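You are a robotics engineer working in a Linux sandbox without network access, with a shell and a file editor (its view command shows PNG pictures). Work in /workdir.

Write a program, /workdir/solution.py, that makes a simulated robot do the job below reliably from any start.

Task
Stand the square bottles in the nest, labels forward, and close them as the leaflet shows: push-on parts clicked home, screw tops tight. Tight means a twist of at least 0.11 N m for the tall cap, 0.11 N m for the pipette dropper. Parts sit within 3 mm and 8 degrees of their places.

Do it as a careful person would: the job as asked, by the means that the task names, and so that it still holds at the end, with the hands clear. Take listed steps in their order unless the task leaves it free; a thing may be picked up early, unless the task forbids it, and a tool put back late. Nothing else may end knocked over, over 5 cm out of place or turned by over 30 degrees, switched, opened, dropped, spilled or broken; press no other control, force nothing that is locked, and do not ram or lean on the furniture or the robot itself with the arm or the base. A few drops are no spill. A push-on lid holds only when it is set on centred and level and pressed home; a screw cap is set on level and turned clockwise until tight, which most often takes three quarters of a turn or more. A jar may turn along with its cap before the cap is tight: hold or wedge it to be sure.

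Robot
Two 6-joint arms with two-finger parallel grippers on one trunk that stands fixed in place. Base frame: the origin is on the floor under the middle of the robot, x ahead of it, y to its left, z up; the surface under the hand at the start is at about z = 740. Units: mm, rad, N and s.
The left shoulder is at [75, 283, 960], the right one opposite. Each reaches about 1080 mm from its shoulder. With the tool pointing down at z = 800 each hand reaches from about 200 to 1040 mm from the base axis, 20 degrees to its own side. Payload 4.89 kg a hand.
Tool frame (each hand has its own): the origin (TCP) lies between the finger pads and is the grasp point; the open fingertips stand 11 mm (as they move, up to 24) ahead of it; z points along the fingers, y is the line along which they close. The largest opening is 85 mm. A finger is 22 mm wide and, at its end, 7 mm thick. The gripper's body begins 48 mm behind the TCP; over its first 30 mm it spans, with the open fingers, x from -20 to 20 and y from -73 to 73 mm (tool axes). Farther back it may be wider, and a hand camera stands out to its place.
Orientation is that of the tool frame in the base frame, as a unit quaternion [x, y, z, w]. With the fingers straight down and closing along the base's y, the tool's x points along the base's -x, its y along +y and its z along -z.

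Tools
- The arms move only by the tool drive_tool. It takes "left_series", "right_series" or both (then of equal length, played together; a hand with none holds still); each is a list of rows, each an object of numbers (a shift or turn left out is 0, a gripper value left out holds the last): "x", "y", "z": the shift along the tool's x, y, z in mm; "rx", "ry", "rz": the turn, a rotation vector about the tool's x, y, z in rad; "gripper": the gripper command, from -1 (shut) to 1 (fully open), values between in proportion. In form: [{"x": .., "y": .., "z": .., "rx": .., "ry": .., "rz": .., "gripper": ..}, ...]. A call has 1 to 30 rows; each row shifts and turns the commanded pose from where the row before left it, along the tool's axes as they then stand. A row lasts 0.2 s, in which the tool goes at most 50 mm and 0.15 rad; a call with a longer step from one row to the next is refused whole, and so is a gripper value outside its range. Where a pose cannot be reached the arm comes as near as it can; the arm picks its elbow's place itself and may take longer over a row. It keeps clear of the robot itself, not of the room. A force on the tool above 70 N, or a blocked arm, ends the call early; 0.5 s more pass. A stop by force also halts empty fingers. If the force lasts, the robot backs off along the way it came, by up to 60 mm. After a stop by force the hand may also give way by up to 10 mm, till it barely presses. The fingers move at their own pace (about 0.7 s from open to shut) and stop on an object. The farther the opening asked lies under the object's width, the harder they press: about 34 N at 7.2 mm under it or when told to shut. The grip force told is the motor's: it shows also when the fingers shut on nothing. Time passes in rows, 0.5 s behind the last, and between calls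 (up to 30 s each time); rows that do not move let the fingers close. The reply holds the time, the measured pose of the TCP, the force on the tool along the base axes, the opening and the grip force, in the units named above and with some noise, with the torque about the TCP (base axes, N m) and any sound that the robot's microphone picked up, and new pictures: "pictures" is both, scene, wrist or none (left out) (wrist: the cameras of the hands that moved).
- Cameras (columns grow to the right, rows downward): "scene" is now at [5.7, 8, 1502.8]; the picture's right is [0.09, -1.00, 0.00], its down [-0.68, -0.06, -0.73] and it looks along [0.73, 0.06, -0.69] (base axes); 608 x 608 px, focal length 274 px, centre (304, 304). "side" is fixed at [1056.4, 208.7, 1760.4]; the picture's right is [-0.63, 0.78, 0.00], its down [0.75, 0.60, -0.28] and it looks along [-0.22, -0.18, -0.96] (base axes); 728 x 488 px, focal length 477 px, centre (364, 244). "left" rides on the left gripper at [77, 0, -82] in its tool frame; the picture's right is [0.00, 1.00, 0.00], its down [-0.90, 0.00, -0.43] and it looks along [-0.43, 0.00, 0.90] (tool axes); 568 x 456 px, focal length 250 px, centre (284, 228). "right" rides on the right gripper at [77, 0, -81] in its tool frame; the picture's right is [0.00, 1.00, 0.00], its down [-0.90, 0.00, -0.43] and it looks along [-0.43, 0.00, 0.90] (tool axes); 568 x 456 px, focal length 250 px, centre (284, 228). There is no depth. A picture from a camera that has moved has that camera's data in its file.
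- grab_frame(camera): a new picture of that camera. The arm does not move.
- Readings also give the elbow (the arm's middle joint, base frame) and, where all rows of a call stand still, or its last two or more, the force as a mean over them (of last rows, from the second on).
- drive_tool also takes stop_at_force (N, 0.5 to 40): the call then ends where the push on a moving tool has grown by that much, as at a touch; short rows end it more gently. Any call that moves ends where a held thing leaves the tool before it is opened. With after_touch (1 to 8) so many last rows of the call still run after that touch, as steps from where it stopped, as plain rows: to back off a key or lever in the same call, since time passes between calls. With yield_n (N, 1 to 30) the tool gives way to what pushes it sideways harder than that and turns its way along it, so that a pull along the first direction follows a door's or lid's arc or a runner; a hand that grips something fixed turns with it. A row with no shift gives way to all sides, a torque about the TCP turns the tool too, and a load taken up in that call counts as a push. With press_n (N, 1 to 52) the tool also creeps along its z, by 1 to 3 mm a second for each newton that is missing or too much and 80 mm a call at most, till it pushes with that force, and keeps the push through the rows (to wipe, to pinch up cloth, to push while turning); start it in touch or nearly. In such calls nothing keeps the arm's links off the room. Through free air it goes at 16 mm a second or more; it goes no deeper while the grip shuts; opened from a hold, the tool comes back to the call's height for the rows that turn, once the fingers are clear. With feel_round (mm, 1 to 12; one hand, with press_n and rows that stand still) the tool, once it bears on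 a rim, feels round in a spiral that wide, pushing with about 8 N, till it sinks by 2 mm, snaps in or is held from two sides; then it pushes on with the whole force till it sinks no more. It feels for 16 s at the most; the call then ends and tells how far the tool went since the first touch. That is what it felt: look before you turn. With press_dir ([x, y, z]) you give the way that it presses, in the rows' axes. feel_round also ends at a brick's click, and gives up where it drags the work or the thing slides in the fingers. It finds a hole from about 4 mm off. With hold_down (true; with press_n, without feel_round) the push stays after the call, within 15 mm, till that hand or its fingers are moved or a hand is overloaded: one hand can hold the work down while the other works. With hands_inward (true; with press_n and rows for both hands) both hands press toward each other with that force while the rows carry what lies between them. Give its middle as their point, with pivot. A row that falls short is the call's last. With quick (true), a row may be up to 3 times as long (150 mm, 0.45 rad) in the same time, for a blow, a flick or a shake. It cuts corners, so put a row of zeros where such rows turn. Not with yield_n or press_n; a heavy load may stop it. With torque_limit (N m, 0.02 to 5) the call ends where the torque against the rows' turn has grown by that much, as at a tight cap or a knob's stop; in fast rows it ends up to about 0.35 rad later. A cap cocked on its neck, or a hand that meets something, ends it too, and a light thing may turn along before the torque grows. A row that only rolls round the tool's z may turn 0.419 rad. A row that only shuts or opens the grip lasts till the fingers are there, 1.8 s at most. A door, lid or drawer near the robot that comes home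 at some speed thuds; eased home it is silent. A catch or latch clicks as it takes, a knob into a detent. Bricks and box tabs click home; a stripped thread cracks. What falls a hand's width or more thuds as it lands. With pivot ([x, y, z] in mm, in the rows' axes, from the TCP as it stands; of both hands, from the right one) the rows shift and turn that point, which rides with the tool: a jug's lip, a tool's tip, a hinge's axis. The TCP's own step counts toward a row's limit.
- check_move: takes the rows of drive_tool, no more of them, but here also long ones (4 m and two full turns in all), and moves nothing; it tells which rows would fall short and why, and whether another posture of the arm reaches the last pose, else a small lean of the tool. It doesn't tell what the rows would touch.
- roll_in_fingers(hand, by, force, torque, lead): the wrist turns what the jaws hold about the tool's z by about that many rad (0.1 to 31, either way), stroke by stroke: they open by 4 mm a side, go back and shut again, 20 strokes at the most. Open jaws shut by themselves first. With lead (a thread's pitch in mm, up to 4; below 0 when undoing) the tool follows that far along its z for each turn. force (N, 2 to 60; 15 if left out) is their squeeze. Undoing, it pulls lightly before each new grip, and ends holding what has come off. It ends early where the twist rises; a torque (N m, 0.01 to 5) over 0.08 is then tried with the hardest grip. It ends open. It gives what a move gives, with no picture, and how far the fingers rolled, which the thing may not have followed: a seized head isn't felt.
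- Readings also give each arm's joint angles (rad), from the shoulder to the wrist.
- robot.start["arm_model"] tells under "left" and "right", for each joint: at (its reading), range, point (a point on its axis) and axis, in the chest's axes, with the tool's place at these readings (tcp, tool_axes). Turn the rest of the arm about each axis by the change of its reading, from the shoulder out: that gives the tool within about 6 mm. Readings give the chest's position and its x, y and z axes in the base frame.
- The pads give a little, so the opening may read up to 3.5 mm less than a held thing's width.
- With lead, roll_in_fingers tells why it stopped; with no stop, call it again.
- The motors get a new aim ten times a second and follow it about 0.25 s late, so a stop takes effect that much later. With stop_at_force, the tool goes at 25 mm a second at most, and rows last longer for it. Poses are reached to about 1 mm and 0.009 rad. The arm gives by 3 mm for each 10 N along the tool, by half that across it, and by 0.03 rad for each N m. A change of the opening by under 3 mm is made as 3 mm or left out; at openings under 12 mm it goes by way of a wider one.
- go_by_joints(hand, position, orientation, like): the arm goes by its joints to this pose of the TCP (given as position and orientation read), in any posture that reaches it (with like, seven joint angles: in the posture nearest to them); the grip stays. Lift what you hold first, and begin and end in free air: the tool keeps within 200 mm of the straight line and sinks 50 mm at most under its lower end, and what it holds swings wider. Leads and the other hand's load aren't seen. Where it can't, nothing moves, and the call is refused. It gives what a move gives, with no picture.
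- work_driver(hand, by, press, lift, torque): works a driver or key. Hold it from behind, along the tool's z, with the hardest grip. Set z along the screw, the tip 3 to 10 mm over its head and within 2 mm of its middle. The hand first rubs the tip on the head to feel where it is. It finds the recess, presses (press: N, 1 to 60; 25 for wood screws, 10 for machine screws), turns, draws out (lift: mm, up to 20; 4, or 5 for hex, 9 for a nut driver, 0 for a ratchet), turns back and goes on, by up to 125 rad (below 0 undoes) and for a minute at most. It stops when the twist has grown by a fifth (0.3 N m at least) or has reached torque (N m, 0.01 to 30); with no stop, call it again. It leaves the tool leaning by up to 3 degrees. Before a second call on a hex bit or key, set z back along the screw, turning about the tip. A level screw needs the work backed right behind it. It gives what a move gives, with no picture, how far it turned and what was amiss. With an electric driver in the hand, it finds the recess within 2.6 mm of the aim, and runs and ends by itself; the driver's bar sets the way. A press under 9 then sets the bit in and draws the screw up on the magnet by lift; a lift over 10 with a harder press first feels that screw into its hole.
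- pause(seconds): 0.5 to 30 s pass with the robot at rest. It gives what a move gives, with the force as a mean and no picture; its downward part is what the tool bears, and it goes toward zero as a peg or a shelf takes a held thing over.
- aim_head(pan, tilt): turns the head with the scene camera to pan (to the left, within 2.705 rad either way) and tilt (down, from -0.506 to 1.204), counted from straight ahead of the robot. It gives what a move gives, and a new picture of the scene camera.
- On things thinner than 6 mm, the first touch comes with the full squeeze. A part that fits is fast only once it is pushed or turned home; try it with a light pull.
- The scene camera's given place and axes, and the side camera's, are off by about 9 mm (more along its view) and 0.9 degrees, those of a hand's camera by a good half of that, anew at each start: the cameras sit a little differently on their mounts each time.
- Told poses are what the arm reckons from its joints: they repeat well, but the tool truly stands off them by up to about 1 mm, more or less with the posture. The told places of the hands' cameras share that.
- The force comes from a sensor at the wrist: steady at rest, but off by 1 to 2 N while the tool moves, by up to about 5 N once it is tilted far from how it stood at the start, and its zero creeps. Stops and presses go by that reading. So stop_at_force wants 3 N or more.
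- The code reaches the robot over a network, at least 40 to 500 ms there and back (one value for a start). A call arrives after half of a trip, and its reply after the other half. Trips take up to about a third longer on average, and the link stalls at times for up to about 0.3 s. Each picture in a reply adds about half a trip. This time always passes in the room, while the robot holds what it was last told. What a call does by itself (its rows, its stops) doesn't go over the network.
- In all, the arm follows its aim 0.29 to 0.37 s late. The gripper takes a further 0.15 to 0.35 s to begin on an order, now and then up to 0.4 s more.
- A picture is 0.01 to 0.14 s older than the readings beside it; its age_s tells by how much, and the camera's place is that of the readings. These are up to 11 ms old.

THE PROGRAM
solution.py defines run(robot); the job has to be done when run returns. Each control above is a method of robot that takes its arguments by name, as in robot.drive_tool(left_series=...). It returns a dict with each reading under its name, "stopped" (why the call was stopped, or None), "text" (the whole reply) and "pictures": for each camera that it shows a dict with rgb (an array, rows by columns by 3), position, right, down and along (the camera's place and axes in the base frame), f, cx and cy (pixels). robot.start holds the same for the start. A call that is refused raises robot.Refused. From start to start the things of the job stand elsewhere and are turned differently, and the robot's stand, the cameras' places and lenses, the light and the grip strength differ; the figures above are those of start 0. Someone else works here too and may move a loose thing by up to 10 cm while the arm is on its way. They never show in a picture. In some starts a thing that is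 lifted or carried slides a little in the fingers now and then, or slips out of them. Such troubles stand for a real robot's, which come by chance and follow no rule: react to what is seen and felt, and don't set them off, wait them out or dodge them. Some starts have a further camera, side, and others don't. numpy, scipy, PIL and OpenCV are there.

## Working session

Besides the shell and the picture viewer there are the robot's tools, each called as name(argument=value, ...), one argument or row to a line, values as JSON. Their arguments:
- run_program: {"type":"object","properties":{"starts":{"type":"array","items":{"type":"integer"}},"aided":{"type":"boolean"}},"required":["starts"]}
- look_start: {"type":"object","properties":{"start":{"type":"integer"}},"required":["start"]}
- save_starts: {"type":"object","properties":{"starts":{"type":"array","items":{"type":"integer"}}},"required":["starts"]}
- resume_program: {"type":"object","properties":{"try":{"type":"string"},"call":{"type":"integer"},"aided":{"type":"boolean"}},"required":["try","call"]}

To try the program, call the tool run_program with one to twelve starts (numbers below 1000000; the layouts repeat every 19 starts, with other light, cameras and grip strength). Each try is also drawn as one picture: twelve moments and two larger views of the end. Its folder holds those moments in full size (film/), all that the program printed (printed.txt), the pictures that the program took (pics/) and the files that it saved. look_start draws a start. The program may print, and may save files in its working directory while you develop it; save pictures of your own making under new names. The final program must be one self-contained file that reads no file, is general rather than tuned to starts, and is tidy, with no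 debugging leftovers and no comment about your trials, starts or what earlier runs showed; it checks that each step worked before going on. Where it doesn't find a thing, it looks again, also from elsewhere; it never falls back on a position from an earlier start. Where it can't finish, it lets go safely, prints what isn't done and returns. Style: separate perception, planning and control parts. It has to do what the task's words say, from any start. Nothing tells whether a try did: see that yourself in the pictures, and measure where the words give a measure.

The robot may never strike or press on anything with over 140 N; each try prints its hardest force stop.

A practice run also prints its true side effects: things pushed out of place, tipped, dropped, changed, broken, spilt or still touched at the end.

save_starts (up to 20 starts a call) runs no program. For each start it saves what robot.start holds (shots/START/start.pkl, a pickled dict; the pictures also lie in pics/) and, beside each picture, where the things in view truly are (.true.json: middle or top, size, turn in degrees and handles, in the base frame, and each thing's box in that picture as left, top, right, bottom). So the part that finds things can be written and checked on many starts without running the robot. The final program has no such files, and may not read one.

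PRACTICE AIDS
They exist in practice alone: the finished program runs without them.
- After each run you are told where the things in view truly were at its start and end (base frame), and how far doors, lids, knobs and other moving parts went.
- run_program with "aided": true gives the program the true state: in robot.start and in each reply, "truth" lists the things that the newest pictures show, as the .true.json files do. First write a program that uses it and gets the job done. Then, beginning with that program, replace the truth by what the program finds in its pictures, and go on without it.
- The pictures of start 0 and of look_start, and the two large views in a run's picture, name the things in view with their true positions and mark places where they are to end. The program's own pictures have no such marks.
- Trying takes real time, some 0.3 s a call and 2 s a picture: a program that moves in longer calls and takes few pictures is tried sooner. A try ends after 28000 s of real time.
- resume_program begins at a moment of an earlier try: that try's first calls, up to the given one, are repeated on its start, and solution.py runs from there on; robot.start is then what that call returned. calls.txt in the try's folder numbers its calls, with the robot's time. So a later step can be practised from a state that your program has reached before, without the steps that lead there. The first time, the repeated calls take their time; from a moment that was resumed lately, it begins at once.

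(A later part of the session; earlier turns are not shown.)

```bash
cd /workdir; cat src/d2_grasps.py src/g_job.py
```

```text
# ======================================================================================================
# Planning: grasps and transfers
# ======================================================================================================

STAND_OFF = 45.0
LEAFLET_OPENING = 28.0
GRASP = np.dtype([("pose", float, (4, 4)), ("width", float), ("opening", float), ("approach", float, 3),
                  ("cost", float)])


@dataclass
class Transfer:
    """A way to take a thing to a goal pose."""
    hand: str
    grasp: np.ndarray      # the tool's pose in the thing's frame
    width: float
    opening: float
    approach: np.ndarray   # where the tool comes from, in its own frame
    goal: np.ndarray
    cost: float
    final: bool = False


def levelled(name, pose):
    """A round thing's pose, turned about its own axis so that its x axis points up, or ahead if it stands."""
    if name in BOTTLES:
        return pose
    return frame(axes_from(pose[:3, 2], EX if abs(pose[2, 2]) > 0.9 else EZ), pose[:3, 3])


def aligned(name, pose, earlier):
    """A round thing's pose, turned about its own axis to agree with an earlier one."""
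    return pose if name in BOTTLES else frame(axes_from(pose[:3, 2], earlier[:3, 0]), pose[:3, 3])


def load_balls(name, grasp):
    """Small balls, in the tool frame, on a thing that is held."""
    points = carry(inverse(grasp), SHAPES[name].skin(50)[0])
    return points, np.full(len(points), 1.5)


def grasp_family(shape, rotations, width, band, cost):
    """Grasps at these orientations that put a stretch of the shape's axis between the pads; firmer ones cost less."""
    tip, span = fingertip(width), band[1] - band[0]
    i, side, across, depth = grid(range(len(rotations)), (0, 180), np.linspace(-8, 8, 7), [1.6, 3, 4.5, 6, 8, 11, 17])
    poses = (frame(rotations[i] @ spin(EZ, side), np.mean(band) * EZ)
             @ frame(at=np.stack([across, 0 * across, depth - tip], 1)))
    axis = carry(inverse(poses), np.linspace(*band, 15)[:, None] * EZ)
    margins = np.minimum(PAD_HALF_WIDTH - np.abs(axis[..., 0]), tip - axis[..., 2])
    hold = np.minimum(np.clip(margins / 6, 0, 1).mean(1) * max(span / 19, 1), 1)
    centres, radii = hand_balls(round(width))
    gaps = np.min([(s.distance(carry(poses, centres)) - radii + 1.3 * (radii < 5)).min(1) for s in shape.solids], 0)
    grasps = np.zeros(len(poses), GRASP)
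    grasps["pose"], grasps["width"] = poses, width
    grasps["cost"] = cost + 40 * (1 - hold) + 80 * (1 - hold) ** 2 + 0.3 * np.abs(across)
    return grasps[(hold > 0.2) & (gaps > 0)]


@lru_cache(maxsize=None)
def basic_grasps(name):
    """A thing's grasps but for turns about its axis: across it, across its corners and from end to end."""
    shape, band, spare = SHAPES[name], STEPS[name].band, STEPS[name].spare
    leaning = spin(EY, [0, 10, 20, 27, 35, 45, 55, 65, 78, 90, 102, 114, 126, 138, 150]) @ TOOL_DOWN
    families = [grasp_family(shape, leaning, 2 * shape.radius, band, 0)]
    if name in BOTTLES:
        families.append(grasp_family(shape, spin(EZ, 45) @ leaning[5:], 2.6 * shape.radius, band, 45))
    elif shape.height < FULL_OPENING - 15:
        families.append(grasp_family(shape, axes_from([-EX], EY), shape.height, 2 * [shape.height / 2], 20))
    if spare:
        families.append(grasp_family(shape, leaning[[0, 4, 7, 9]], spare[0], spare[1:], 80))
    return np.concatenate(families)


def varied(grasps, count):
    """The few cheapest grasps of each orientation."""
    grasps = grasps[np.argsort(grasps["cost"])]
    tally, keep = Counter(), []
    for rotation in grasps["pose"][:, :3, :3].round(2).reshape(-1, 9):
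        tally[tuple(rotation)] += 1
        keep.append(tally[tuple(rotation)] <= count)
    return grasps[keep]


def picks(name, pose, space_for, failed):
    """The grasps by which one hand can take a thing, each with the opening and the way to come in with."""
    basic, standing = basic_grasps(name), abs(pose[2, 2]) > 0.9
    turns = range(0, 360, 90) if name in BOTTLES else range(0, 360, 15) if standing else range(-54, 55, 9)
    grasps = np.tile(varied(basic, 8) if standing else basic, (len(turns), 1))
    grasps["pose"] = frame(spin(EZ, turns))[:, None] @ grasps["pose"]
    upward = pose[2, :3] @ grasps["pose"][..., :3, :3]
    grasps["cost"] += 45 * np.abs(upward[..., 1])
    grasps = grasps[(upward[..., 2] < -0.25) & (np.abs(upward[..., 1]) < 0.55)]
    for tool in failed:
        grasps["cost"] += np.clip(50 - 1.5 * distance_between(tool, pose @ grasps["pose"]), 0, None)
    found = [grasps[:0]]
    for width in np.unique(grasps["width"]):
        family = grasps[grasps["width"] == width]
        for slack, penalty in ((4, 20), (8, 7), (15, 0)):
            space, tools = space_for(width + slack), pose @ family["pose"]
            gaps = space.clearance(tools)
            family, tools, gaps = family[gaps > 0.1], tools[gaps > 0.1], gaps[gaps > 0.1]
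            chosen = family.copy()
            chosen["opening"] = width + slack
            chosen["cost"] += penalty + 8 * np.maximum(2.5 - gaps, 0)
            chosen["cost"] += 12 * space.arm.strain(space.arm.joints(tools)[0])
            chosen = varied(chosen, 10)
            chosen["cost"] += space.crowding(pose @ chosen["pose"])
            for swerve in (0, -25, 25, -55, 55):
                approach, tools = spin(EY, swerve) @ (-STAND_OFF * EZ), pose @ chosen["pose"]
                free = space.clearance_along(*(tools @ frame(at=k * approach) for k in (1, 0.6, 0.3, 0.12))) > 1
                chosen["approach"] = approach
                found.append(chosen[free])
                chosen = chosen[~free]
    return np.concatenate(found)


def transfers(name, pose, picks_by_hand, goals, goal_costs, space_for):
    """The ways in which either hand can take a thing to one of the goals, the best first."""
    found = []
    for hand, grasps in picks_by_hand.items():
        grasps = varied(grasps, max(2, 400 // len(goals)))[:40000 // len(goals)]
        if not len(grasps):
            continue
        i, j = grid(range(len(grasps)), range(len(goals)))
        arm, tools = space_for(hand, 0).arm, goals[j] @ grasps["pose"][i]
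        q, within = arm.joints(tools)
        roll = np.abs(q - arm.joints(pose @ grasps["pose"])[0][i])[:, 5]
        costs = (grasps["cost"][i] + goal_costs[j] + 12 * arm.strain(q) + 1.5 * roll
                 + 0.3 * angle_between(tools[:, :3, 2], -EZ)
                 + (0.02 if hand == "right" else -0.02) * (backed(tools, 250)[:, 1, 3] + pose[1, 3]))
        order = np.flatnonzero(within & (tools[:, 2, 2] < 0.05))
        order = order[np.argsort(costs[order])][:5000]
        for width in np.unique(grasps["width"]):
            k = order[grasps["width"][i[order]] == width]
            k = k[space_for(hand, width).clearance(tools[k]) > 0.1]
            k = k[space_for(hand, width + 8).clearance_along(
                shifted(tools[k], 2 * EZ), backed(tools[k], STAND_OFF), shifted(tools[k], 90 * EZ)) > 0.5][:400]
            costs[k] += space_for(hand, width).crowding(tools[k])
            found += [Transfer(hand, *grasps[i[n]].item()[:4], goals[j[n]], costs[n]) for n in k]
    return sorted(found, key=lambda transfer: transfer.cost)


def staging_poses(name, standing, roll, scene, space_for):
    """Poses just over open ground, standing or lying at a roll, from which a thing is easy to take; their costs."""
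    shape, points = SHAPES[name], work_area(scene, 20).reshape(-1, 3)
    points[:, 2] = scene.ground(points)
    even = np.all([scene.ground(points + 42 * way) == points[:, 2] for way in AROUND], 0)
    room = np.min([solid.distance(points + 5 * EZ) for solid in scene.screens(name) + scene.covered], 0)
    local = carry(inverse(scene.board), points)
    costs = (0.3 * np.clip(100 - room, 0, None) + 0.04 * np.abs(local[:, 0]) + 0.04 * np.abs(local[:, 1])
             + 0.1 * np.clip(length(points[:, :2]) - 820, 0, None) + np.where(even & (room > 45), 0, np.inf))
    if standing:
        postures, leans = frame(spin(EZ, np.arange(0, 360, 30))), (0,)
    else:
        height = 2.5 - (shape.quads @ roll[0, :3]).min()
        postures, leans = frame(axes_from(AROUND, EZ), height * EZ - shape.waist * AROUND), (30, 50)
    poses, pose_costs = [], []
    while len(poses) < 10 and np.isfinite(costs.min()):
        poses.append(shifted(postures, points[costs.argmin()]))
        pose_costs.append(costs.min())
        costs[length(points - points[costs.argmin()]) < 85] = np.inf
    poses, pose_costs = np.concatenate(poses), np.repeat(pose_costs, len(postures))
    lean, swing = grid(leans, (-25, 0, 25))
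    next_grasps = backed(frame(spin(EX, swing * (lean > 0)) @ spin(EY, lean) @ TOOL_DOWN, shape.waist * EZ), 45)
    ease = np.mean([np.any([space_for(hand, 45).clearance(poses @ grasp @ frame(spin(EZ, side))) > 6
                            for hand in HANDS for side in (0, 180)], 0) for grasp in next_grasps], 0)
    return poses @ roll, pose_costs + np.interp(ease, [0, 0.3, 1], [150, 35, 0])


def ways_into_seat(name, pose, picks_by_hand, scene, space_for):
    """Transfers into a thing's seat. A push-on part may be let go a little short of it."""
    turn, short = grid([0] if name in BOTTLES else range(0, 360, 15), (1, 3.5, 6) if STEPS[name].ledge else [0])
    across = {hand: grasps[np.abs(grasps["width"] - 2 * SHAPES[name].radius) < 3]
              for hand, grasps in picks_by_hand.items()}
    seats = scene.seat(name) @ frame(spin(EZ, turn), short[:, None] * EZ)
    return [replace(plan, final=True) for plan in transfers(name, pose, across, seats, short ** 2 / 2, space_for)]


def ways_to_ground(name, pose, picks_by_hand, scene, space_for, extra, to_beat=np.inf):
    """Transfers to open ground, at an extra cost. A bottle is stood up if it can be; all else is laid down."""
    rolls = range(0, 360, 90) if abs(pose[2, 2]) > 0.9 else [-np.degrees(np.arctan2(pose[2, 1], pose[2, 0]))]
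    postures = [(False, roll, 60 * (name in BOTTLES)) for roll in rolls]
    postures += [(True, 0, 0 if name in BOTTLES else 200)] * (name in MARKS)
    found = []
    for standing, roll, cost in sorted(postures, key=itemgetter(2)):
        if min([plan.cost for plan in found] + [to_beat]) > extra + cost:
            goals, costs = staging_poses(name, standing, frame(spin(EZ, roll)), scene, space_for)
            found += transfers(name, pose, picks_by_hand, goals, costs + extra + cost, space_for)
    return sorted(found, key=lambda plan: plan.cost)


def plan_transfers(name, pose, hands, scene, space_for, may_seat, detour_cost, failed):
    """Transfers of a loose thing, the best first: into its seat, or else to where it can be taken better.

    Grasps near the tool poses that have failed before cost more.
    """
    by_hand = {hand: picks(name, pose, partial(space_for, hand), failed) for hand in hands}
    found = ways_into_seat(name, pose, by_hand, scene, space_for) if may_seat else []
    found += ways_to_ground(name, pose, by_hand, scene, space_for, detour_cost, found[0].cost if found else np.inf)
    return sorted(found, key=lambda plan: plan.cost)


def poses_from_above(point, space, all_round):
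    """Upright tool poses at a point, the best first, with their costs. The wrist may have to turn all round."""
    tools = frame(spin(EZ, np.arange(0, 360, 15)) @ TOOL_DOWN, point)
    q, gaps = space.arm.joints(tools)[0], space.clearance_along(tools, backed(tools, STAND_OFF))
    costs = 2 * np.abs(q[:, 5]) + 12 * space.arm.strain(q) + np.clip(12 - gaps, 0, None) - 3 * q[:, 2]
    costs += space.crowding(tools)
    if all_round:
        costs += 5 * np.clip(5 - gaps[np.isfinite(gaps)].min(initial=5), 0, None)
    return [(tools[i], costs[i]) for i in np.argsort(costs) if gaps[i] > 0]


def leaflet_balls(grasp):
    """Balls, in the tool frame, on the rims of the leaflet's plates; those far from the fingers allow for sag."""
    corners = np.array([(1, 1, 0), (1, -1, 0), (-1, -1, 0), (-1, 1, 0)])
    rim = np.linspace(corners, np.roll(corners, 1, 0), 14, endpoint=False).reshape(-1, 3)
    points = np.vstack([carry(inverse(grasp) @ plate.pose, rim * plate.half) for plate in LEAFLET.solids[:2]])
    return points, 8 + 0.05 * length(points)


def plan_lift(leaflet, hand, space_for):
    """Ways for a hand with its wrist turned over, from a pinch on the leaflet's near edge up and to its own side."""
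    edge = -np.sign(leaflet[0, 1]) * EY
    along, swing, roll = grid(LEAFLET_BALANCE + np.arange(-40, 41, 20), range(-30, 31, 5), (0, 180))
    rotations = spin(EZ, swing) @ axes_from(-edge, EX) @ spin(EZ, roll)
    grasps = backed(frame(rotations, np.outer(along, EX) + 190 * edge - EZ), 8)
    tools, space = leaflet @ grasps, space_for(hand, LEAFLET_OPENING)
    arm = space.arm = space.arm.with_wrist(-1)
    costs = np.abs(swing) + np.abs(along - LEAFLET_BALANCE) / 2 + 20 * arm.strain(arm.joints(tools)[0])
    order = np.argsort(costs + space.crowding(tools))
    for i in order[space.clearance_along(tools[order], backed(tools[order], 70)) > 2][:30]:
        space = space_for(hand, 4, ["leaflet"], leaflet_balls(grasps[i]))
        space.arm, up = arm, arm.way(tools[i], shifted(tools[i], 90 * EZ))
        aside = shifted(tools[i], (0, 620 if hand == "left" else -620, 170))
        ways = arm.joints(up)[1].all() and space.clearance(aside)[0] > 5 and space.path(up[-1], aside)
        if ways:
            return [up] + ways
    return None
# ======================================================================================================
# The job
# ======================================================================================================

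class Job:
    """Takes the steps in their order, checks each and tries it again if need be."""

    ATTEMPTS = 11

    def __init__(self, robot):
        self.rig, self.scene = Rig(robot), Scene()
        self.mover = Mover(self.rig, self.scene)
        self.observer = Observer(self.mover)
        self.handler = Handler(self.observer)
        self.open_steps = dict.fromkeys(STEPS, "it was not begun")

    def work(self):
        try:
            self.observer.survey()
            for names in ((*BOTTLES, *STEPS), STEPS):
                self.uncover()
                for name in names:
                    if name in self.open_steps and not self.open_steps.keys() & {STEPS[name].base, *STEPS[name].after}:
                        self.take_step(name)
        except Trouble as trouble:
            print(f"Gave up: {trouble}.")
        finally:
            self.clear_hands()
        for name, reason in self.open_steps.items():
            print(f"Not done: the {name}; {reason}.")
        if not self.open_steps:
            print("All three bottles stand in the nest and are closed.")

    def uncover(self):
        """If the leaflet has fallen over the work, holds it aside and brings what lay under it to open ground."""
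        loose = [name for name in self.open_steps if not self.scene.in_seat(name)]
        if not loose or self.scene.leaflet is None or self.scene.leaflet[2, 0] < 0:
            return
        trace("begin", "uncover")
        lifter = LeafletLifter(self.mover)
        try:
            lifter.take()
            for name, sighting in self.observer.find_covered(OTHER[lifter.hand], loose).items():
                self.bring_out(name, sighting)
        except Trouble as trouble:
            trace("trouble", trouble)
            print(f"Not all that lies under the leaflet was brought out: {trouble}.")
        self.mover.daring = 0
        try:
            lifter.put_back()
        except Trouble as trouble:
            trace("trouble", trouble)
            lifter.put_back()
        self.observer.find_leaflet_again()

    def bring_out(self, name, sighting):
        """Moves a thing from the leaflet's place to open ground."""
        tried_grasps = []
        for _ in range(5):
            if sighting is None or not self.scene.is_covered(name, sighting.pose):
                return
            try:
                return self.handler.set_down(self.take(name, replace(sighting, oriented=False), 0, tried_grasps).goal)
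            except Trouble as trouble:
                trace("trouble", trouble)
                self.handler.free_hand()
                sighting = self.observer.inspect(name, self.scene.poses[name])

    def take_step(self, name):
        """Moves a thing, by way of open ground if need be, till it is seen to sit right in its seat and is fast."""
        tried_grasps, detours, clicks = [], 0, self.rig.clicks
        for _ in range(self.ATTEMPTS):
            trace("begin", name)
            self.mover.daring = 0
            try:
                if self.scene.in_seat(name):
                    sighting = self.secure(name, clicks)
                    if sighting is None:
                        del self.open_steps[name]
                        return
                else:
                    sighting = self.observer.locate(name, self.open_steps)
                    if sighting is None:
                        self.open_steps[name] = "it was not found"
                        return
                self.open_steps[name] = "it does not sit right"
                plan = self.take(name, sighting, detours, tried_grasps)
                clicks = self.rig.clicks
                if plan.final:
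                    self.handler.set_in(plan.goal)
                else:
                    self.handler.set_down(plan.goal)
                    detours += 1
            except Trouble as trouble:
                trace("trouble", trouble)
                self.open_steps[name] = str(trouble)
                self.handler.free_hand()

    def take(self, name, sighting, detours, tried_grasps):
        """Picks a thing up for its best transfer, and gives that. The hand goes into soft clutter only if it must."""
        hands = [hand for hand in HANDS if hand != self.mover.busy]
        for daring in (0, 8, 16, 30):
            self.mover.daring = daring
            plans = plan_transfers(name, sighting.pose, hands, self.scene, self.handler.space_for(name),
                                   sighting.oriented, 35 * 3 ** detours, tried_grasps)
            if plans:
                trace("plan", name, plans[0])
                tried_grasps.append(sighting.pose @ plans[0].grasp)
                self.handler.pick(name, plans[0], sighting)
                return plans[0]
        raise Trouble("it is out of the fingers' reach")

    def secure(self, name, clicks_before):
        """Checks a thing in its seat and fastens it. Gives None if all is well, else how it is seen to sit."""
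        step, handler = STEPS[name], self.handler
        amiss = self.check_seat(name, step.rest + 4)
        if amiss or not step.fastening:
            return amiss
        fast = handler.press_home(name, clicks_before) if step.fastening == "push" else handler.screw_tight(name)
        if not fast:
            amiss = self.check_seat(name, 2.5)
            if amiss and step.fastening == "screw":
                handler.unscrew(name)
        if not amiss:
            self.scene.poses[name][2, 3] = self.scene.seat(name)[2, 3]
        return amiss

    def check_seat(self, name, height):
        """Looks at a thing in its seat. Gives None if it sits right and no higher than given, else how it sits."""
        sighting, seat, top = self.observer.measure_seated(name), self.scene.seat(name), SHAPES[name].height * EZ
        if sighting is None:
            self.scene.note_fall(name, seat[:3, 3])
            raise Trouble("it did not stay in its seat")
        off = carry(sighting.pose, top) - carry(seat, top)
        turn = np.degrees(length(turn_between(seat, aligned(name, sighting.pose, seat))))
        if length(off[:2]) > 4 or off[2] > height or turn > 8:
            self.scene.poses[name] = sighting.pose
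            return sighting
        self.scene.poses[name] = shifted(seat, off * [1, 1, 0] + STEPS[name].rest * EZ)
        return None

    def clear_hands(self):
        """Lets go of anything that is held and takes both hands away from the work."""
        if self.scene.board is None:
            return
        for action in (self.handler.free_hand, *(partial(self.mover.park, hand) for hand in HANDS)):
            try:
                action()
            except Trouble as trouble:
                print(f"The hands are not clear: {trouble}.")


def run(robot):
    Job(robot).work()
```

```bash
cd /workdir; cat src/e_control.py src/f2_handler.py
```

```text
# ======================================================================================================
# Control: the robot's calls
# ======================================================================================================

class Trouble(Exception):
    """A step did not go as planned."""


class Rig:
    """The robot's arms, grippers and cameras, worked by poses in the base frame."""

    ROW_LIMIT = 30
    GIVE = 0.5  # how far the aim lies beyond a tool that presses, for each newton

    def __init__(self, robot):
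        self.robot, self.reply, self.clicks = robot, robot.start, 0
        self.arms = {hand: Arm(hand, robot.start) for hand in HANDS}
        self.lenses = {hand: Lens(CAMERA_MOUNT) for hand in HANDS}
        self._aims = {hand: self._told(hand) for hand in HANDS}

    def _call(self, control, **arguments):
        try:
            reply = getattr(self.robot, control)(**arguments)
        except self.robot.Refused as refusal:
            raise Trouble(f"the robot refused: {refusal}") from refusal
        self.clicks += any(sound in str(reply.get("heard")) for sound in ("snap", "click"))
        return reply

    def _told(self, hand):
        return frame(Rotation.from_quat(self.reply[hand + "_orientation"]).as_matrix(), self.reply[hand + "_position"])

    def _reckon(self, hand, slack=0.0):
        """Sets a hand's aim to where it stands, as far as the two differ by more than the arm's usual error."""
        told, aim = self._told(hand), self._aims[hand]
        rotation = (told if length(turn_between(told, aim)) > 0.018 else aim)[:3, :3]
        self._aims[hand] = frame(rotation, (told if length((told - aim)[:3, 3]) > slack else aim)[:3, 3])

    def pose(self, hand):
        return shifted(self._told(hand), self.lenses[hand].bias)

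    def aim(self, hand):
        """The pose that the hand was last told to take."""
        return shifted(self._aims[hand], self.lenses[hand].bias)

    def opening(self, hand):
        return self.reply[hand + "_grip_width"]

    def load(self, hand):
        """The downward force on the tool."""
        return -self.reply[hand + "_ft_force"][2]

    def posture(self, hand):
        return np.delete(self.reply[hand + "_joint angles"], 2)

    def balls(self, hand, later=()):
        """Balls that cover an arm and its hand as they stand, and as they will at some later tool poses."""
        tools = np.array([self.pose(hand), *later])
        q = self.arms[hand].joints(tools)[0]
        q[0] = self.posture(hand)
        (links, link_radii), (centres, radii) = self.arms[hand].balls(q), hand_balls(round(self.opening(hand)))
        return (np.concatenate([links, carry(tools, centres[::-3])], 1).reshape(-1, 3),
                np.tile(np.concatenate([link_radii, radii[::-3] + 8]), len(tools)))

    def view(self, hand):
        """A new picture from a hand that is at rest."""
        picture = self._call("grab_frame", camera=hand)["pictures"][hand]
        carrier = frame(picture_pose(picture)[:3, :3] @ CAMERA_MOUNT[:3, :3].T, self._told(hand)[:3, 3])
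        other = inverse(self.pose(hand)) @ self.pose(OTHER[hand])
        screens = hand_solids(self.opening(hand)) + [s.placed(other) for s in hand_solids(self.opening(OTHER[hand]))]
        return View(picture, carrier, self.lenses[hand], screens)

    def head_view(self, aim=None):
        """The head's picture from the start, or a new one at a pan and a tilt."""
        reply = self._call("aim_head", pan=aim[0], tilt=aim[1]) if aim else self.robot.start
        picture = reply["pictures"]["scene"]
        view = View(picture, np.eye(4), Lens(picture_pose(picture)))
        view.lens.cast = colour_cast([view])
        return view

    def grip(self, hand, opening):
        """Drives the fingers to an opening, by way of a wider one if it is near; tells the one that they reached."""
        change = abs(opening - self.opening(hand))
        if change > 1:
            openings = [opening + 7, opening] if change < 3.5 else [opening]
            rows = [{"gripper": float(np.clip(2 * value / FULL_OPENING - 1, -1, 1))} for value in openings]
            self.reply = self._call("drive_tool", **{hand + "_series": rows + [{}]})
        return self.opening(hand)

    def drive(self, hand, poses, **options):
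        """One call that takes the hand through the poses, a row for each; tells why it stopped, if it did."""
        poses = shifted(np.array(poses), -np.asarray(self.lenses[hand].bias))
        steps = inverse(np.concatenate([[self._aims[hand]], poses[:-1]])) @ poses
        values = np.hstack([steps[:, :3, 3].round(4), Rotation.from_matrix(steps[:, :3, :3]).as_rotvec().round(6)])
        rows = [dict(zip(("x", "y", "z", "rx", "ry", "rz"), map(float, row))) for row in values]
        self.reply = self._call("drive_tool", **{hand + "_series": rows}, **options)
        self._aims[hand] = poses[-1]
        stopped = self.reply["stopped"]
        if stopped:
            self._reckon(hand)
        if "leant on" in self.reply["text"] or stopped and not options and "left the tool" not in stopped:
            self.arms[hand].barred.append(self.posture(hand))
        return stopped

    def turn_wrist_over(self, hand, goal):
        """Goes by the joints to a pose, with the wrist in its other posture."""
        arm, aim = self.arms[hand].with_wrist(-self.arms[hand].flip), shifted(goal, -self.lenses[hand].bias)
        self.reply = self._call("go_by_joints", hand=hand, position=aim[:3, 3].tolist(),
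                                orientation=Rotation.from_matrix(aim[:3, :3]).as_quat().tolist(),
                                like=np.insert(arm.joints(aim)[0], 2, 0).tolist())
        self.arms[hand], self._aims[hand] = arm.with_wrist(np.sign(self.posture(hand)[4])), aim
        self._reckon(hand, 3.5)
        if self.arms[hand].flip != arm.flip:
            raise Trouble("the wrist did not turn over")

    def follow(self, hand, ways, pace=1.0):
        """Runs along straight ways, easing in and out of each, and comes to rest."""
        poses = []
        for way in ways:
            shift, turn = length(np.diff(way[:, :3, 3], axis=0)).max(), length(turn_between(way[:-1], way[1:])).max()
            count = int((len(way) - 1) * max(shift / 30, turn / 0.092) / pace) + 3
            s = np.arange(1, count + 1) / count
            for place in (3 * s ** 2 - 2 * s ** 3) * (len(way) - 1):
                i = min(int(place), len(way) - 2)
                poses.append(blend(way[i], way[i + 1], [place - i])[0])
            poses.append(way[-1])
        poses += [poses[-1]]
        for i in range(0, len(poses), self.ROW_LIMIT):
            if self.drive(hand, poses[i:i + self.ROW_LIMIT]):
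                raise Trouble(self.reply["stopped"])
        self._reckon(hand, 3.5)

    def line(self, hand, goal, pace=0.5):
        self.follow(hand, [blend(self.aim(hand), goal, [0, 1])], pace)

    def withdraw(self, hand, goal):
        """Goes straight to a pose, going on if the hand stops where it comes free of a thing."""
        try:
            self.line(hand, goal)
        except Trouble:
            self.line(hand, goal)

    def settle(self, hand, goal, within=0.4):
        """Takes out what the arm has fallen short of a pose by."""
        for _ in range(2):
            error = inverse(self.pose(hand)) @ goal
            if distance_between(error, np.eye(4)) > 14:
                raise Trouble("the arm did not get there")
            if length(error[:3, 3]) > within:
                self.drive(hand, 3 * [self.aim(hand) @ error])

    def feel(self, hand, shift, force, row=3.0):
        """Moves by a shift till the push on the tool has grown by a force; tells whether it did."""
        count = min(int(length(shift) / row) + 1, self.ROW_LIMIT - 1)
        shares = np.minimum(np.arange(1, count + 2) / count, 1)
        return bool(self.drive(hand, shifted(self.aim(hand), shares[:, None] * shift), stop_at_force=force))

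    def press(self, hand, force):
        """Pushes along the fingers with a force, which stays on till the hand moves."""
        self.drive(hand, 12 * [self.aim(hand)], press_n=force)
        self._reckon(hand)
        self._aims[hand] = backed(self._aims[hand], self.GIVE * self.load(hand))

    def feel_round(self, hand):
        """Slides a held thing that bears on a rim round in a spiral till it sinks."""
        aim = self.aim(hand)
        self.drive(hand, 5 * [aim], press_n=5, feel_round=4, press_dir=(-aim[2, :3]).tolist())
        self._reckon(hand)

    def screw(self, hand, by, squeeze, torque):
        """Turns what is between the fingers along its thread; tells how far, and whether the torque was reached."""
        self.reply = self._call("roll_in_fingers", hand=hand, by=by, force=squeeze, torque=torque,
                                lead=float(np.copysign(THREAD_PITCH, by)))
        self._aims[hand] = self._aims[hand] @ frame(axes_from(EZ, self._told(hand)[:3, 0] @ self._aims[hand][:3, :3]))
        self._reckon(hand)
        return self.reply["fingers rolled"], "torque asked" in str(self.reply["stopped"])


class Mover:
    """Moves the hands along paths that keep clear of the scene and of each other."""

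    def __init__(self, rig, scene):
        self.rig, self.scene = rig, scene
        self.headroom = 0.0  # kept over the whole table while things on it are not yet found
        self.daring = 0.0    # how far into soft clutter the hand may go where there is no other way
        self.busy = None     # a hand that has to stay where it is

    def space(self, hand, opening=None, without=(), load=None, alone=False):
        solids = self.scene.obstacles("clutter", *without) + [s.grown(-self.daring) for s in self.scene.clutter]
        if self.headroom:
            solids.append(Solid.between((-420, -700, 0), (420, 500, self.headroom)).placed(self.scene.board))
        return Space(self.rig.arms[hand], solids, self.rig.opening(hand) if opening is None else opening, load,
                     None if alone and not self.busy else self.rig.balls(OTHER[hand]), 10 - self.daring / 3)

    def go(self, hand, goal, space=None, pace=1.0):
        """Takes a hand to a goal, or a little way back if it meets something; tells whether there was a path."""
        if hand == self.busy:
            return False
        if distance_between(self.rig.aim(hand), goal) < 1:
            return True
        ways = (space or self.space(hand)).path(self.rig.aim(hand), goal)
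        trace("go", hand, ways)
        if not ways:
            return False
        touches = len(self.rig.arms[hand].barred)
        try:
            self.rig.follow(hand, ways, pace)
        except Trouble:
            if len(self.rig.arms[hand].barred) > touches:
                poses = np.concatenate(ways)
                self.rig.line(hand, poses[max(distance_between(self.rig.pose(hand), poses).argmin() - 5, 0)])
            raise
        return True

    def reach(self, hand, goal, load=None, pace=1.0):
        """Takes a hand to a goal, with the other one making room if need be."""
        space = self.space(hand, load=load)
        if space.clearance(goal)[0] < 0 or not self.go(hand, goal, space, pace):
            self.park(OTHER[hand])
            if not self.go(hand, goal, self.space(hand, load=load), pace):
                raise Trouble("there is no free path")

    def park(self, hand):
        """Takes a hand up and out to its own side."""
        side = 1 if hand == "left" else -1
        goal = frame(spin(EZ, -60 * side) @ TOOL_DOWN, (560, 520 * side, TABLE_HEIGHT + 380))
        for _ in range(3):
            if hand == self.busy or distance_between(self.rig.aim(hand), goal) < 20 or self.go(hand, goal):
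                return
            self.rig.feel(hand, 20 * (EZ - self.rig.aim(hand)[:3, 2]), 8, 5)
        raise Trouble("the arm has no way out")

    def set_wrist(self, hand, flip):
        """Brings a wrist into one of its two postures, high over the table, where the two lie close together."""
        arm, side = self.rig.arms[hand], 1 if hand == "left" else -1
        if arm.flip != flip:
            fingers = heading(-side * (90 + 22 * np.array([arm.flip, flip])))
            before, after = backed(frame(axes_from(fingers, EZ), (540, 286 * side, TABLE_HEIGHT + 400)), -arm.tool)
            self.reach(hand, before)
            self.rig.turn_wrist_over(hand, after)
# ======================================================================================================
# Control: handling things
# ======================================================================================================

@dataclass
class Hold:
    """A thing in a hand."""
    name: str
    hand: str
    grasp: np.ndarray
    width: float
    origin: np.ndarray  # the tool's pose when it was taken


class Handler:
    """Takes things, puts them down, sets them in and fastens them."""

    def __init__(self, observer):
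        self.observer, self.mover, self.rig, self.scene = observer, observer.mover, observer.rig, observer.scene
        self.hold = None

    def space_for(self, name):
        return partial(self.mover.space, without=[name], alone=True)

    def pick(self, name, plan, sighting):
        """Takes a loose thing and lifts it."""
        rig, hand, pose, waist = self.rig, plan.hand, sighting.pose, SHAPES[name].waist * EZ
        self.mover.park(OTHER[hand])
        rig.grip(hand, plan.opening)
        self.mover.reach(hand, pose @ plan.grasp @ frame(at=plan.approach))
        seen = self.observer.recheck(name, hand, sighting)
        if seen is None:
            raise Trouble("it is no longer where it was")
        turn = spin(EZ, np.degrees(pose[2, :3] @ turn_between(pose, seen)))
        tool = turned_about(pose @ plan.grasp, carry(pose, waist), turn)
        tool = shifted(tool, (carry(seen, waist) - carry(pose, waist)) * [1, 1, 0])
        way_in = -tool[:3, :3] @ plan.approach
        rig.settle(hand, shifted(tool, -way_in), 0.7)
        try:
            self._close_in(plan, tool, way_in)
        except Trouble:
            rig.grip(hand, plan.opening)
            rig.line(hand, shifted(tool, -way_in))
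            raise
        self.hold = Hold(name, hand, inverse(seen) @ rig.pose(hand), rig.opening(hand), rig.pose(hand))
        lift = (STEPS[name].entry + 8) * EZ if self.scene.in_seat(name) else 6 * EZ - 0.2 * way_in
        del self.scene.poses[name]
        rig.line(hand, shifted(rig.aim(hand), lift))

    def _close_in(self, plan, tool, way_in):
        rig, hand = self.rig, plan.hand
        if rig.feel(hand, way_in, 6):
            trace("met", hand, (rig.pose(hand) - tool)[:3, 3])
            if length((rig.pose(hand) - tool)[:3, 3]) > 4:
                raise Trouble("the fingers met something on the way in")
            rig.line(hand, shifted(rig.aim(hand), 0.5 * EZ))
        width = rig.grip(hand, 0)
        trace("shut", hand, (rig.pose(hand) - tool)[:3, 3])
        if not plan.width - 5 < width < plan.width + 2.5:
            raise Trouble("the fingers did not close on it")

    def _carry_to(self, goal):
        """Takes the held thing to a pose."""
        hold = self.hold
        self.mover.reach(hold.hand, goal @ hold.grasp, load_balls(hold.name, hold.grasp), 0.75)
        if self.rig.opening(hold.hand) < 3:
            raise Trouble("it slipped out of the fingers")

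    def _measure(self, base=None, later=()):
        """Measures the grasp anew; tells how far it has changed."""
        hold, before = self.hold, self.hold.grasp
        hold.grasp = self.observer.measure_held(hold.name, hold.hand, before, base, later)
        return distance_between(before, hold.grasp)

    def _replan(self, planner, goal, *arguments):
        """Of the goals that a planner finds for the thing as it is now held, the one that is most like the given."""
        hold, width = self.hold, self.rig.opening(self.hold.hand)
        held = {hold.hand: np.array([(hold.grasp, width, width, np.zeros(3), 0)], GRASP)}
        pose = hold.origin @ inverse(hold.grasp)
        plans = planner(hold.name, pose, held, self.scene, self.space_for(hold.name), *arguments)
        if not plans:
            raise Trouble("it sits askew in the fingers")
        return min(plans, key=lambda plan: plan.cost + 0.5 * distance_between(goal, plan.goal)).goal

    def _let_go(self, pose):
        hold, self.hold = self.hold, None
        self.scene.poses[hold.name] = pose
        self.rig.grip(hold.hand, self.rig.opening(hold.hand) + 9)
        self.rig.withdraw(hold.hand, backed(self.rig.aim(hold.hand), STAND_OFF))

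    def set_down(self, goal):
        """Puts the held thing down on open ground."""
        rig, hold = self.rig, self.hold
        self._carry_to(shifted(goal, 24 * EZ))
        if goal[2, 2] > 0.9:
            if self._measure(later=[goal @ hold.grasp, backed(goal @ hold.grasp, STAND_OFF)]) > 5:
                goal = self._replan(ways_to_ground, goal, 0)
            self._carry_to(shifted(goal, 24 * EZ))
        rig.feel(hold.hand, -19 * EZ, 4) or rig.feel(hold.hand, -10 * EZ, 3, 0.8)
        trace("down", hold.hand, (rig.pose(hold.hand) @ inverse(hold.grasp) - goal)[:3, 3])
        self._let_go(goal)

    def set_in(self, goal):
        """Lowers the held thing into its seat and lets it go there."""
        rig, hold, step = self.rig, self.hold, STEPS[self.hold.name]
        base = (NEST, self.scene.nest) if step.base == "nest" else (SHAPES[step.base], self.scene.poses[step.base])
        place = self.scene.seat(hold.name)[:3, 3]
        for _ in range(5):
            seat = frame(goal[:3, :3], place)
            self._carry_to(shifted(seat, (step.entry + 16) * EZ))
            change = self._measure(base, [goal @ hold.grasp, backed(goal @ hold.grasp, STAND_OFF)])
            if change > 7 or self.space_for(hold.name)(hold.hand).clearance(seat @ hold.grasp)[0] < -4:
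                goal = self._replan(ways_into_seat, goal)
                continue
            above = shifted(seat, (step.entry + 6) * EZ) @ hold.grasp
            rig.line(hold.hand, above)
            rig.settle(hold.hand, above)
            if self._lower_into(seat):
                return self._let_go(shifted(seat, step.rest * EZ))
            rig.line(hold.hand, shifted(above, 8 * EZ))
        raise Trouble("it does not go in")

    def _lower_into(self, seat):
        """Lowers the held thing till it bears, feeling round if that is on a rim; tells whether it is in."""
        rig, hold, step = self.rig, self.hold, STEPS[self.hold.name]

        def is_in():
            trace("in", hold.hand, (rig.pose(hold.hand) @ inverse(hold.grasp) - seat)[:3, 3])
            return (rig.pose(hold.hand) @ inverse(hold.grasp) - seat)[2, 3] < min(step.entry - 3, 9)

        rig.feel(hold.hand, -(step.entry + 10) * EZ, 4.5, 1.4)
        if is_in():
            return True
        rig.feel_round(hold.hand)
        return is_in()

    def free_hand(self):
        """After trouble: puts down what is held, or notes where it may have fallen."""
        if self.hold is None:
            return
        rig, hold = self.rig, self.hold
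        pose = rig.pose(hold.hand) @ inverse(hold.grasp)
        try:
            if rig.opening(hold.hand) > 3:
                self.set_down(self._replan(ways_to_ground, pose, 0))
        except Trouble as trouble:
            trace("trouble", trouble)
            if self.hold and rig.opening(hold.hand) > 3:
                self.mover.reach(hold.hand, shifted(hold.origin, 60 * EZ), load_balls(hold.name, hold.grasp))
                rig.feel(hold.hand, -60 * EZ, 4)
                self._let_go(rig.pose(hold.hand) @ inverse(hold.grasp))
        if self.hold:
            self.scene.note_fall(hold.name, rig.pose(hold.hand)[:3, 3])
            self.hold = None

    def _come_from_above(self, name, height, opening, all_round=False):
        """Takes the better hand to a stand-off over a thing; gives it and the tool pose with the tips at a height."""
        point = carry(self.scene.poses[name], height * EZ)
        options = [((hand, tool), cost) for hand in HANDS
                   for tool, cost in poses_from_above(point, self.space_for(name)(hand, opening), all_round)]
        if not options:
            raise Trouble("it is out of reach from above")
        hand, tool = min(options, key=SECOND)[0]
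        self.mover.park(OTHER[hand])
        self.mover.reach(hand, backed(tool, STAND_OFF))
        self.rig.grip(hand, opening)
        self.rig.settle(hand, backed(tool, STAND_OFF), 0.7)
        return hand, tool

    def press_home(self, name, clicks_before):
        """Presses a push-on part down with the fingertips; tells whether it has clicked."""
        rig, (height, opening) = self.rig, STEPS[name].ledge
        hand, tool = self._come_from_above(name, height + fingertip(opening), opening)
        try:
            touched = rig.feel(hand, -(STAND_OFF + 5) * EZ, 4, 2.5)
            trace("touch", hand, (rig.pose(hand) - tool)[:3, 3])
            if not touched or (rig.pose(hand) - tool)[2, 3] > 5:
                raise Trouble("the fingertips did not meet it where they should")
            for force in (24, 38, 52):
                rig.press(hand, force)
                trace("press", hand, (rig.pose(hand) - tool)[:3, 3])
                if rig.clicks > clicks_before:
                    return True
            return False
        finally:
            rig.withdraw(hand, backed(tool, STAND_OFF + 10))

    def screw_tight(self, name):
        """Turns a screw top till it is tight; tells whether it took about as many turns as a thread has."""
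        rig, width, total = self.rig, 2 * SHAPES[name].radius, 0.0
        hand, tool = self._come_from_above(name, STEPS[name].band[1] - 17 + fingertip(width), width + 12, True)
        try:
            if rig.feel(hand, -STAND_OFF * EZ, 5) and (rig.pose(hand) - tool)[2, 3] > 4:
                raise Trouble("the fingers met something on the way in")
            for _ in range(2):
                rolled, tight = rig.screw(hand, 11.0, 15, TIGHTENING_TORQUE)
                trace("screw", hand, (rig.pose(hand) - tool)[:3, 3])
                total += rolled
                if tight:
                    return total > 4
                rig.line(hand, frame(rig.aim(hand)[:3, :3], tool[:3, 3]))
            raise Trouble("it does not get tight")
        finally:
            rig.grip(hand, max(rig.opening(hand), width + 8))
            rig.withdraw(hand, shifted(rig.aim(hand), (STAND_OFF + 10) * EZ))

    def unscrew(self, name):
        """Takes a screw top off its thread and leaves it resting on the neck."""
        rig, width = self.rig, 2 * SHAPES[name].radius
        hand, tool = self._come_from_above(name, STEPS[name].band[1] - 17 + fingertip(width), width + 12, True)
        try:
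            rig.feel(hand, -STAND_OFF * EZ, 5)
            rig.screw(hand, -11.0, 40, 1.0)
            rig.feel(hand, -8 * EZ, 3, 1)
        finally:
            rig.grip(hand, width + 12)
            rig.withdraw(hand, shifted(rig.aim(hand), (STAND_OFF + 10) * EZ))
```

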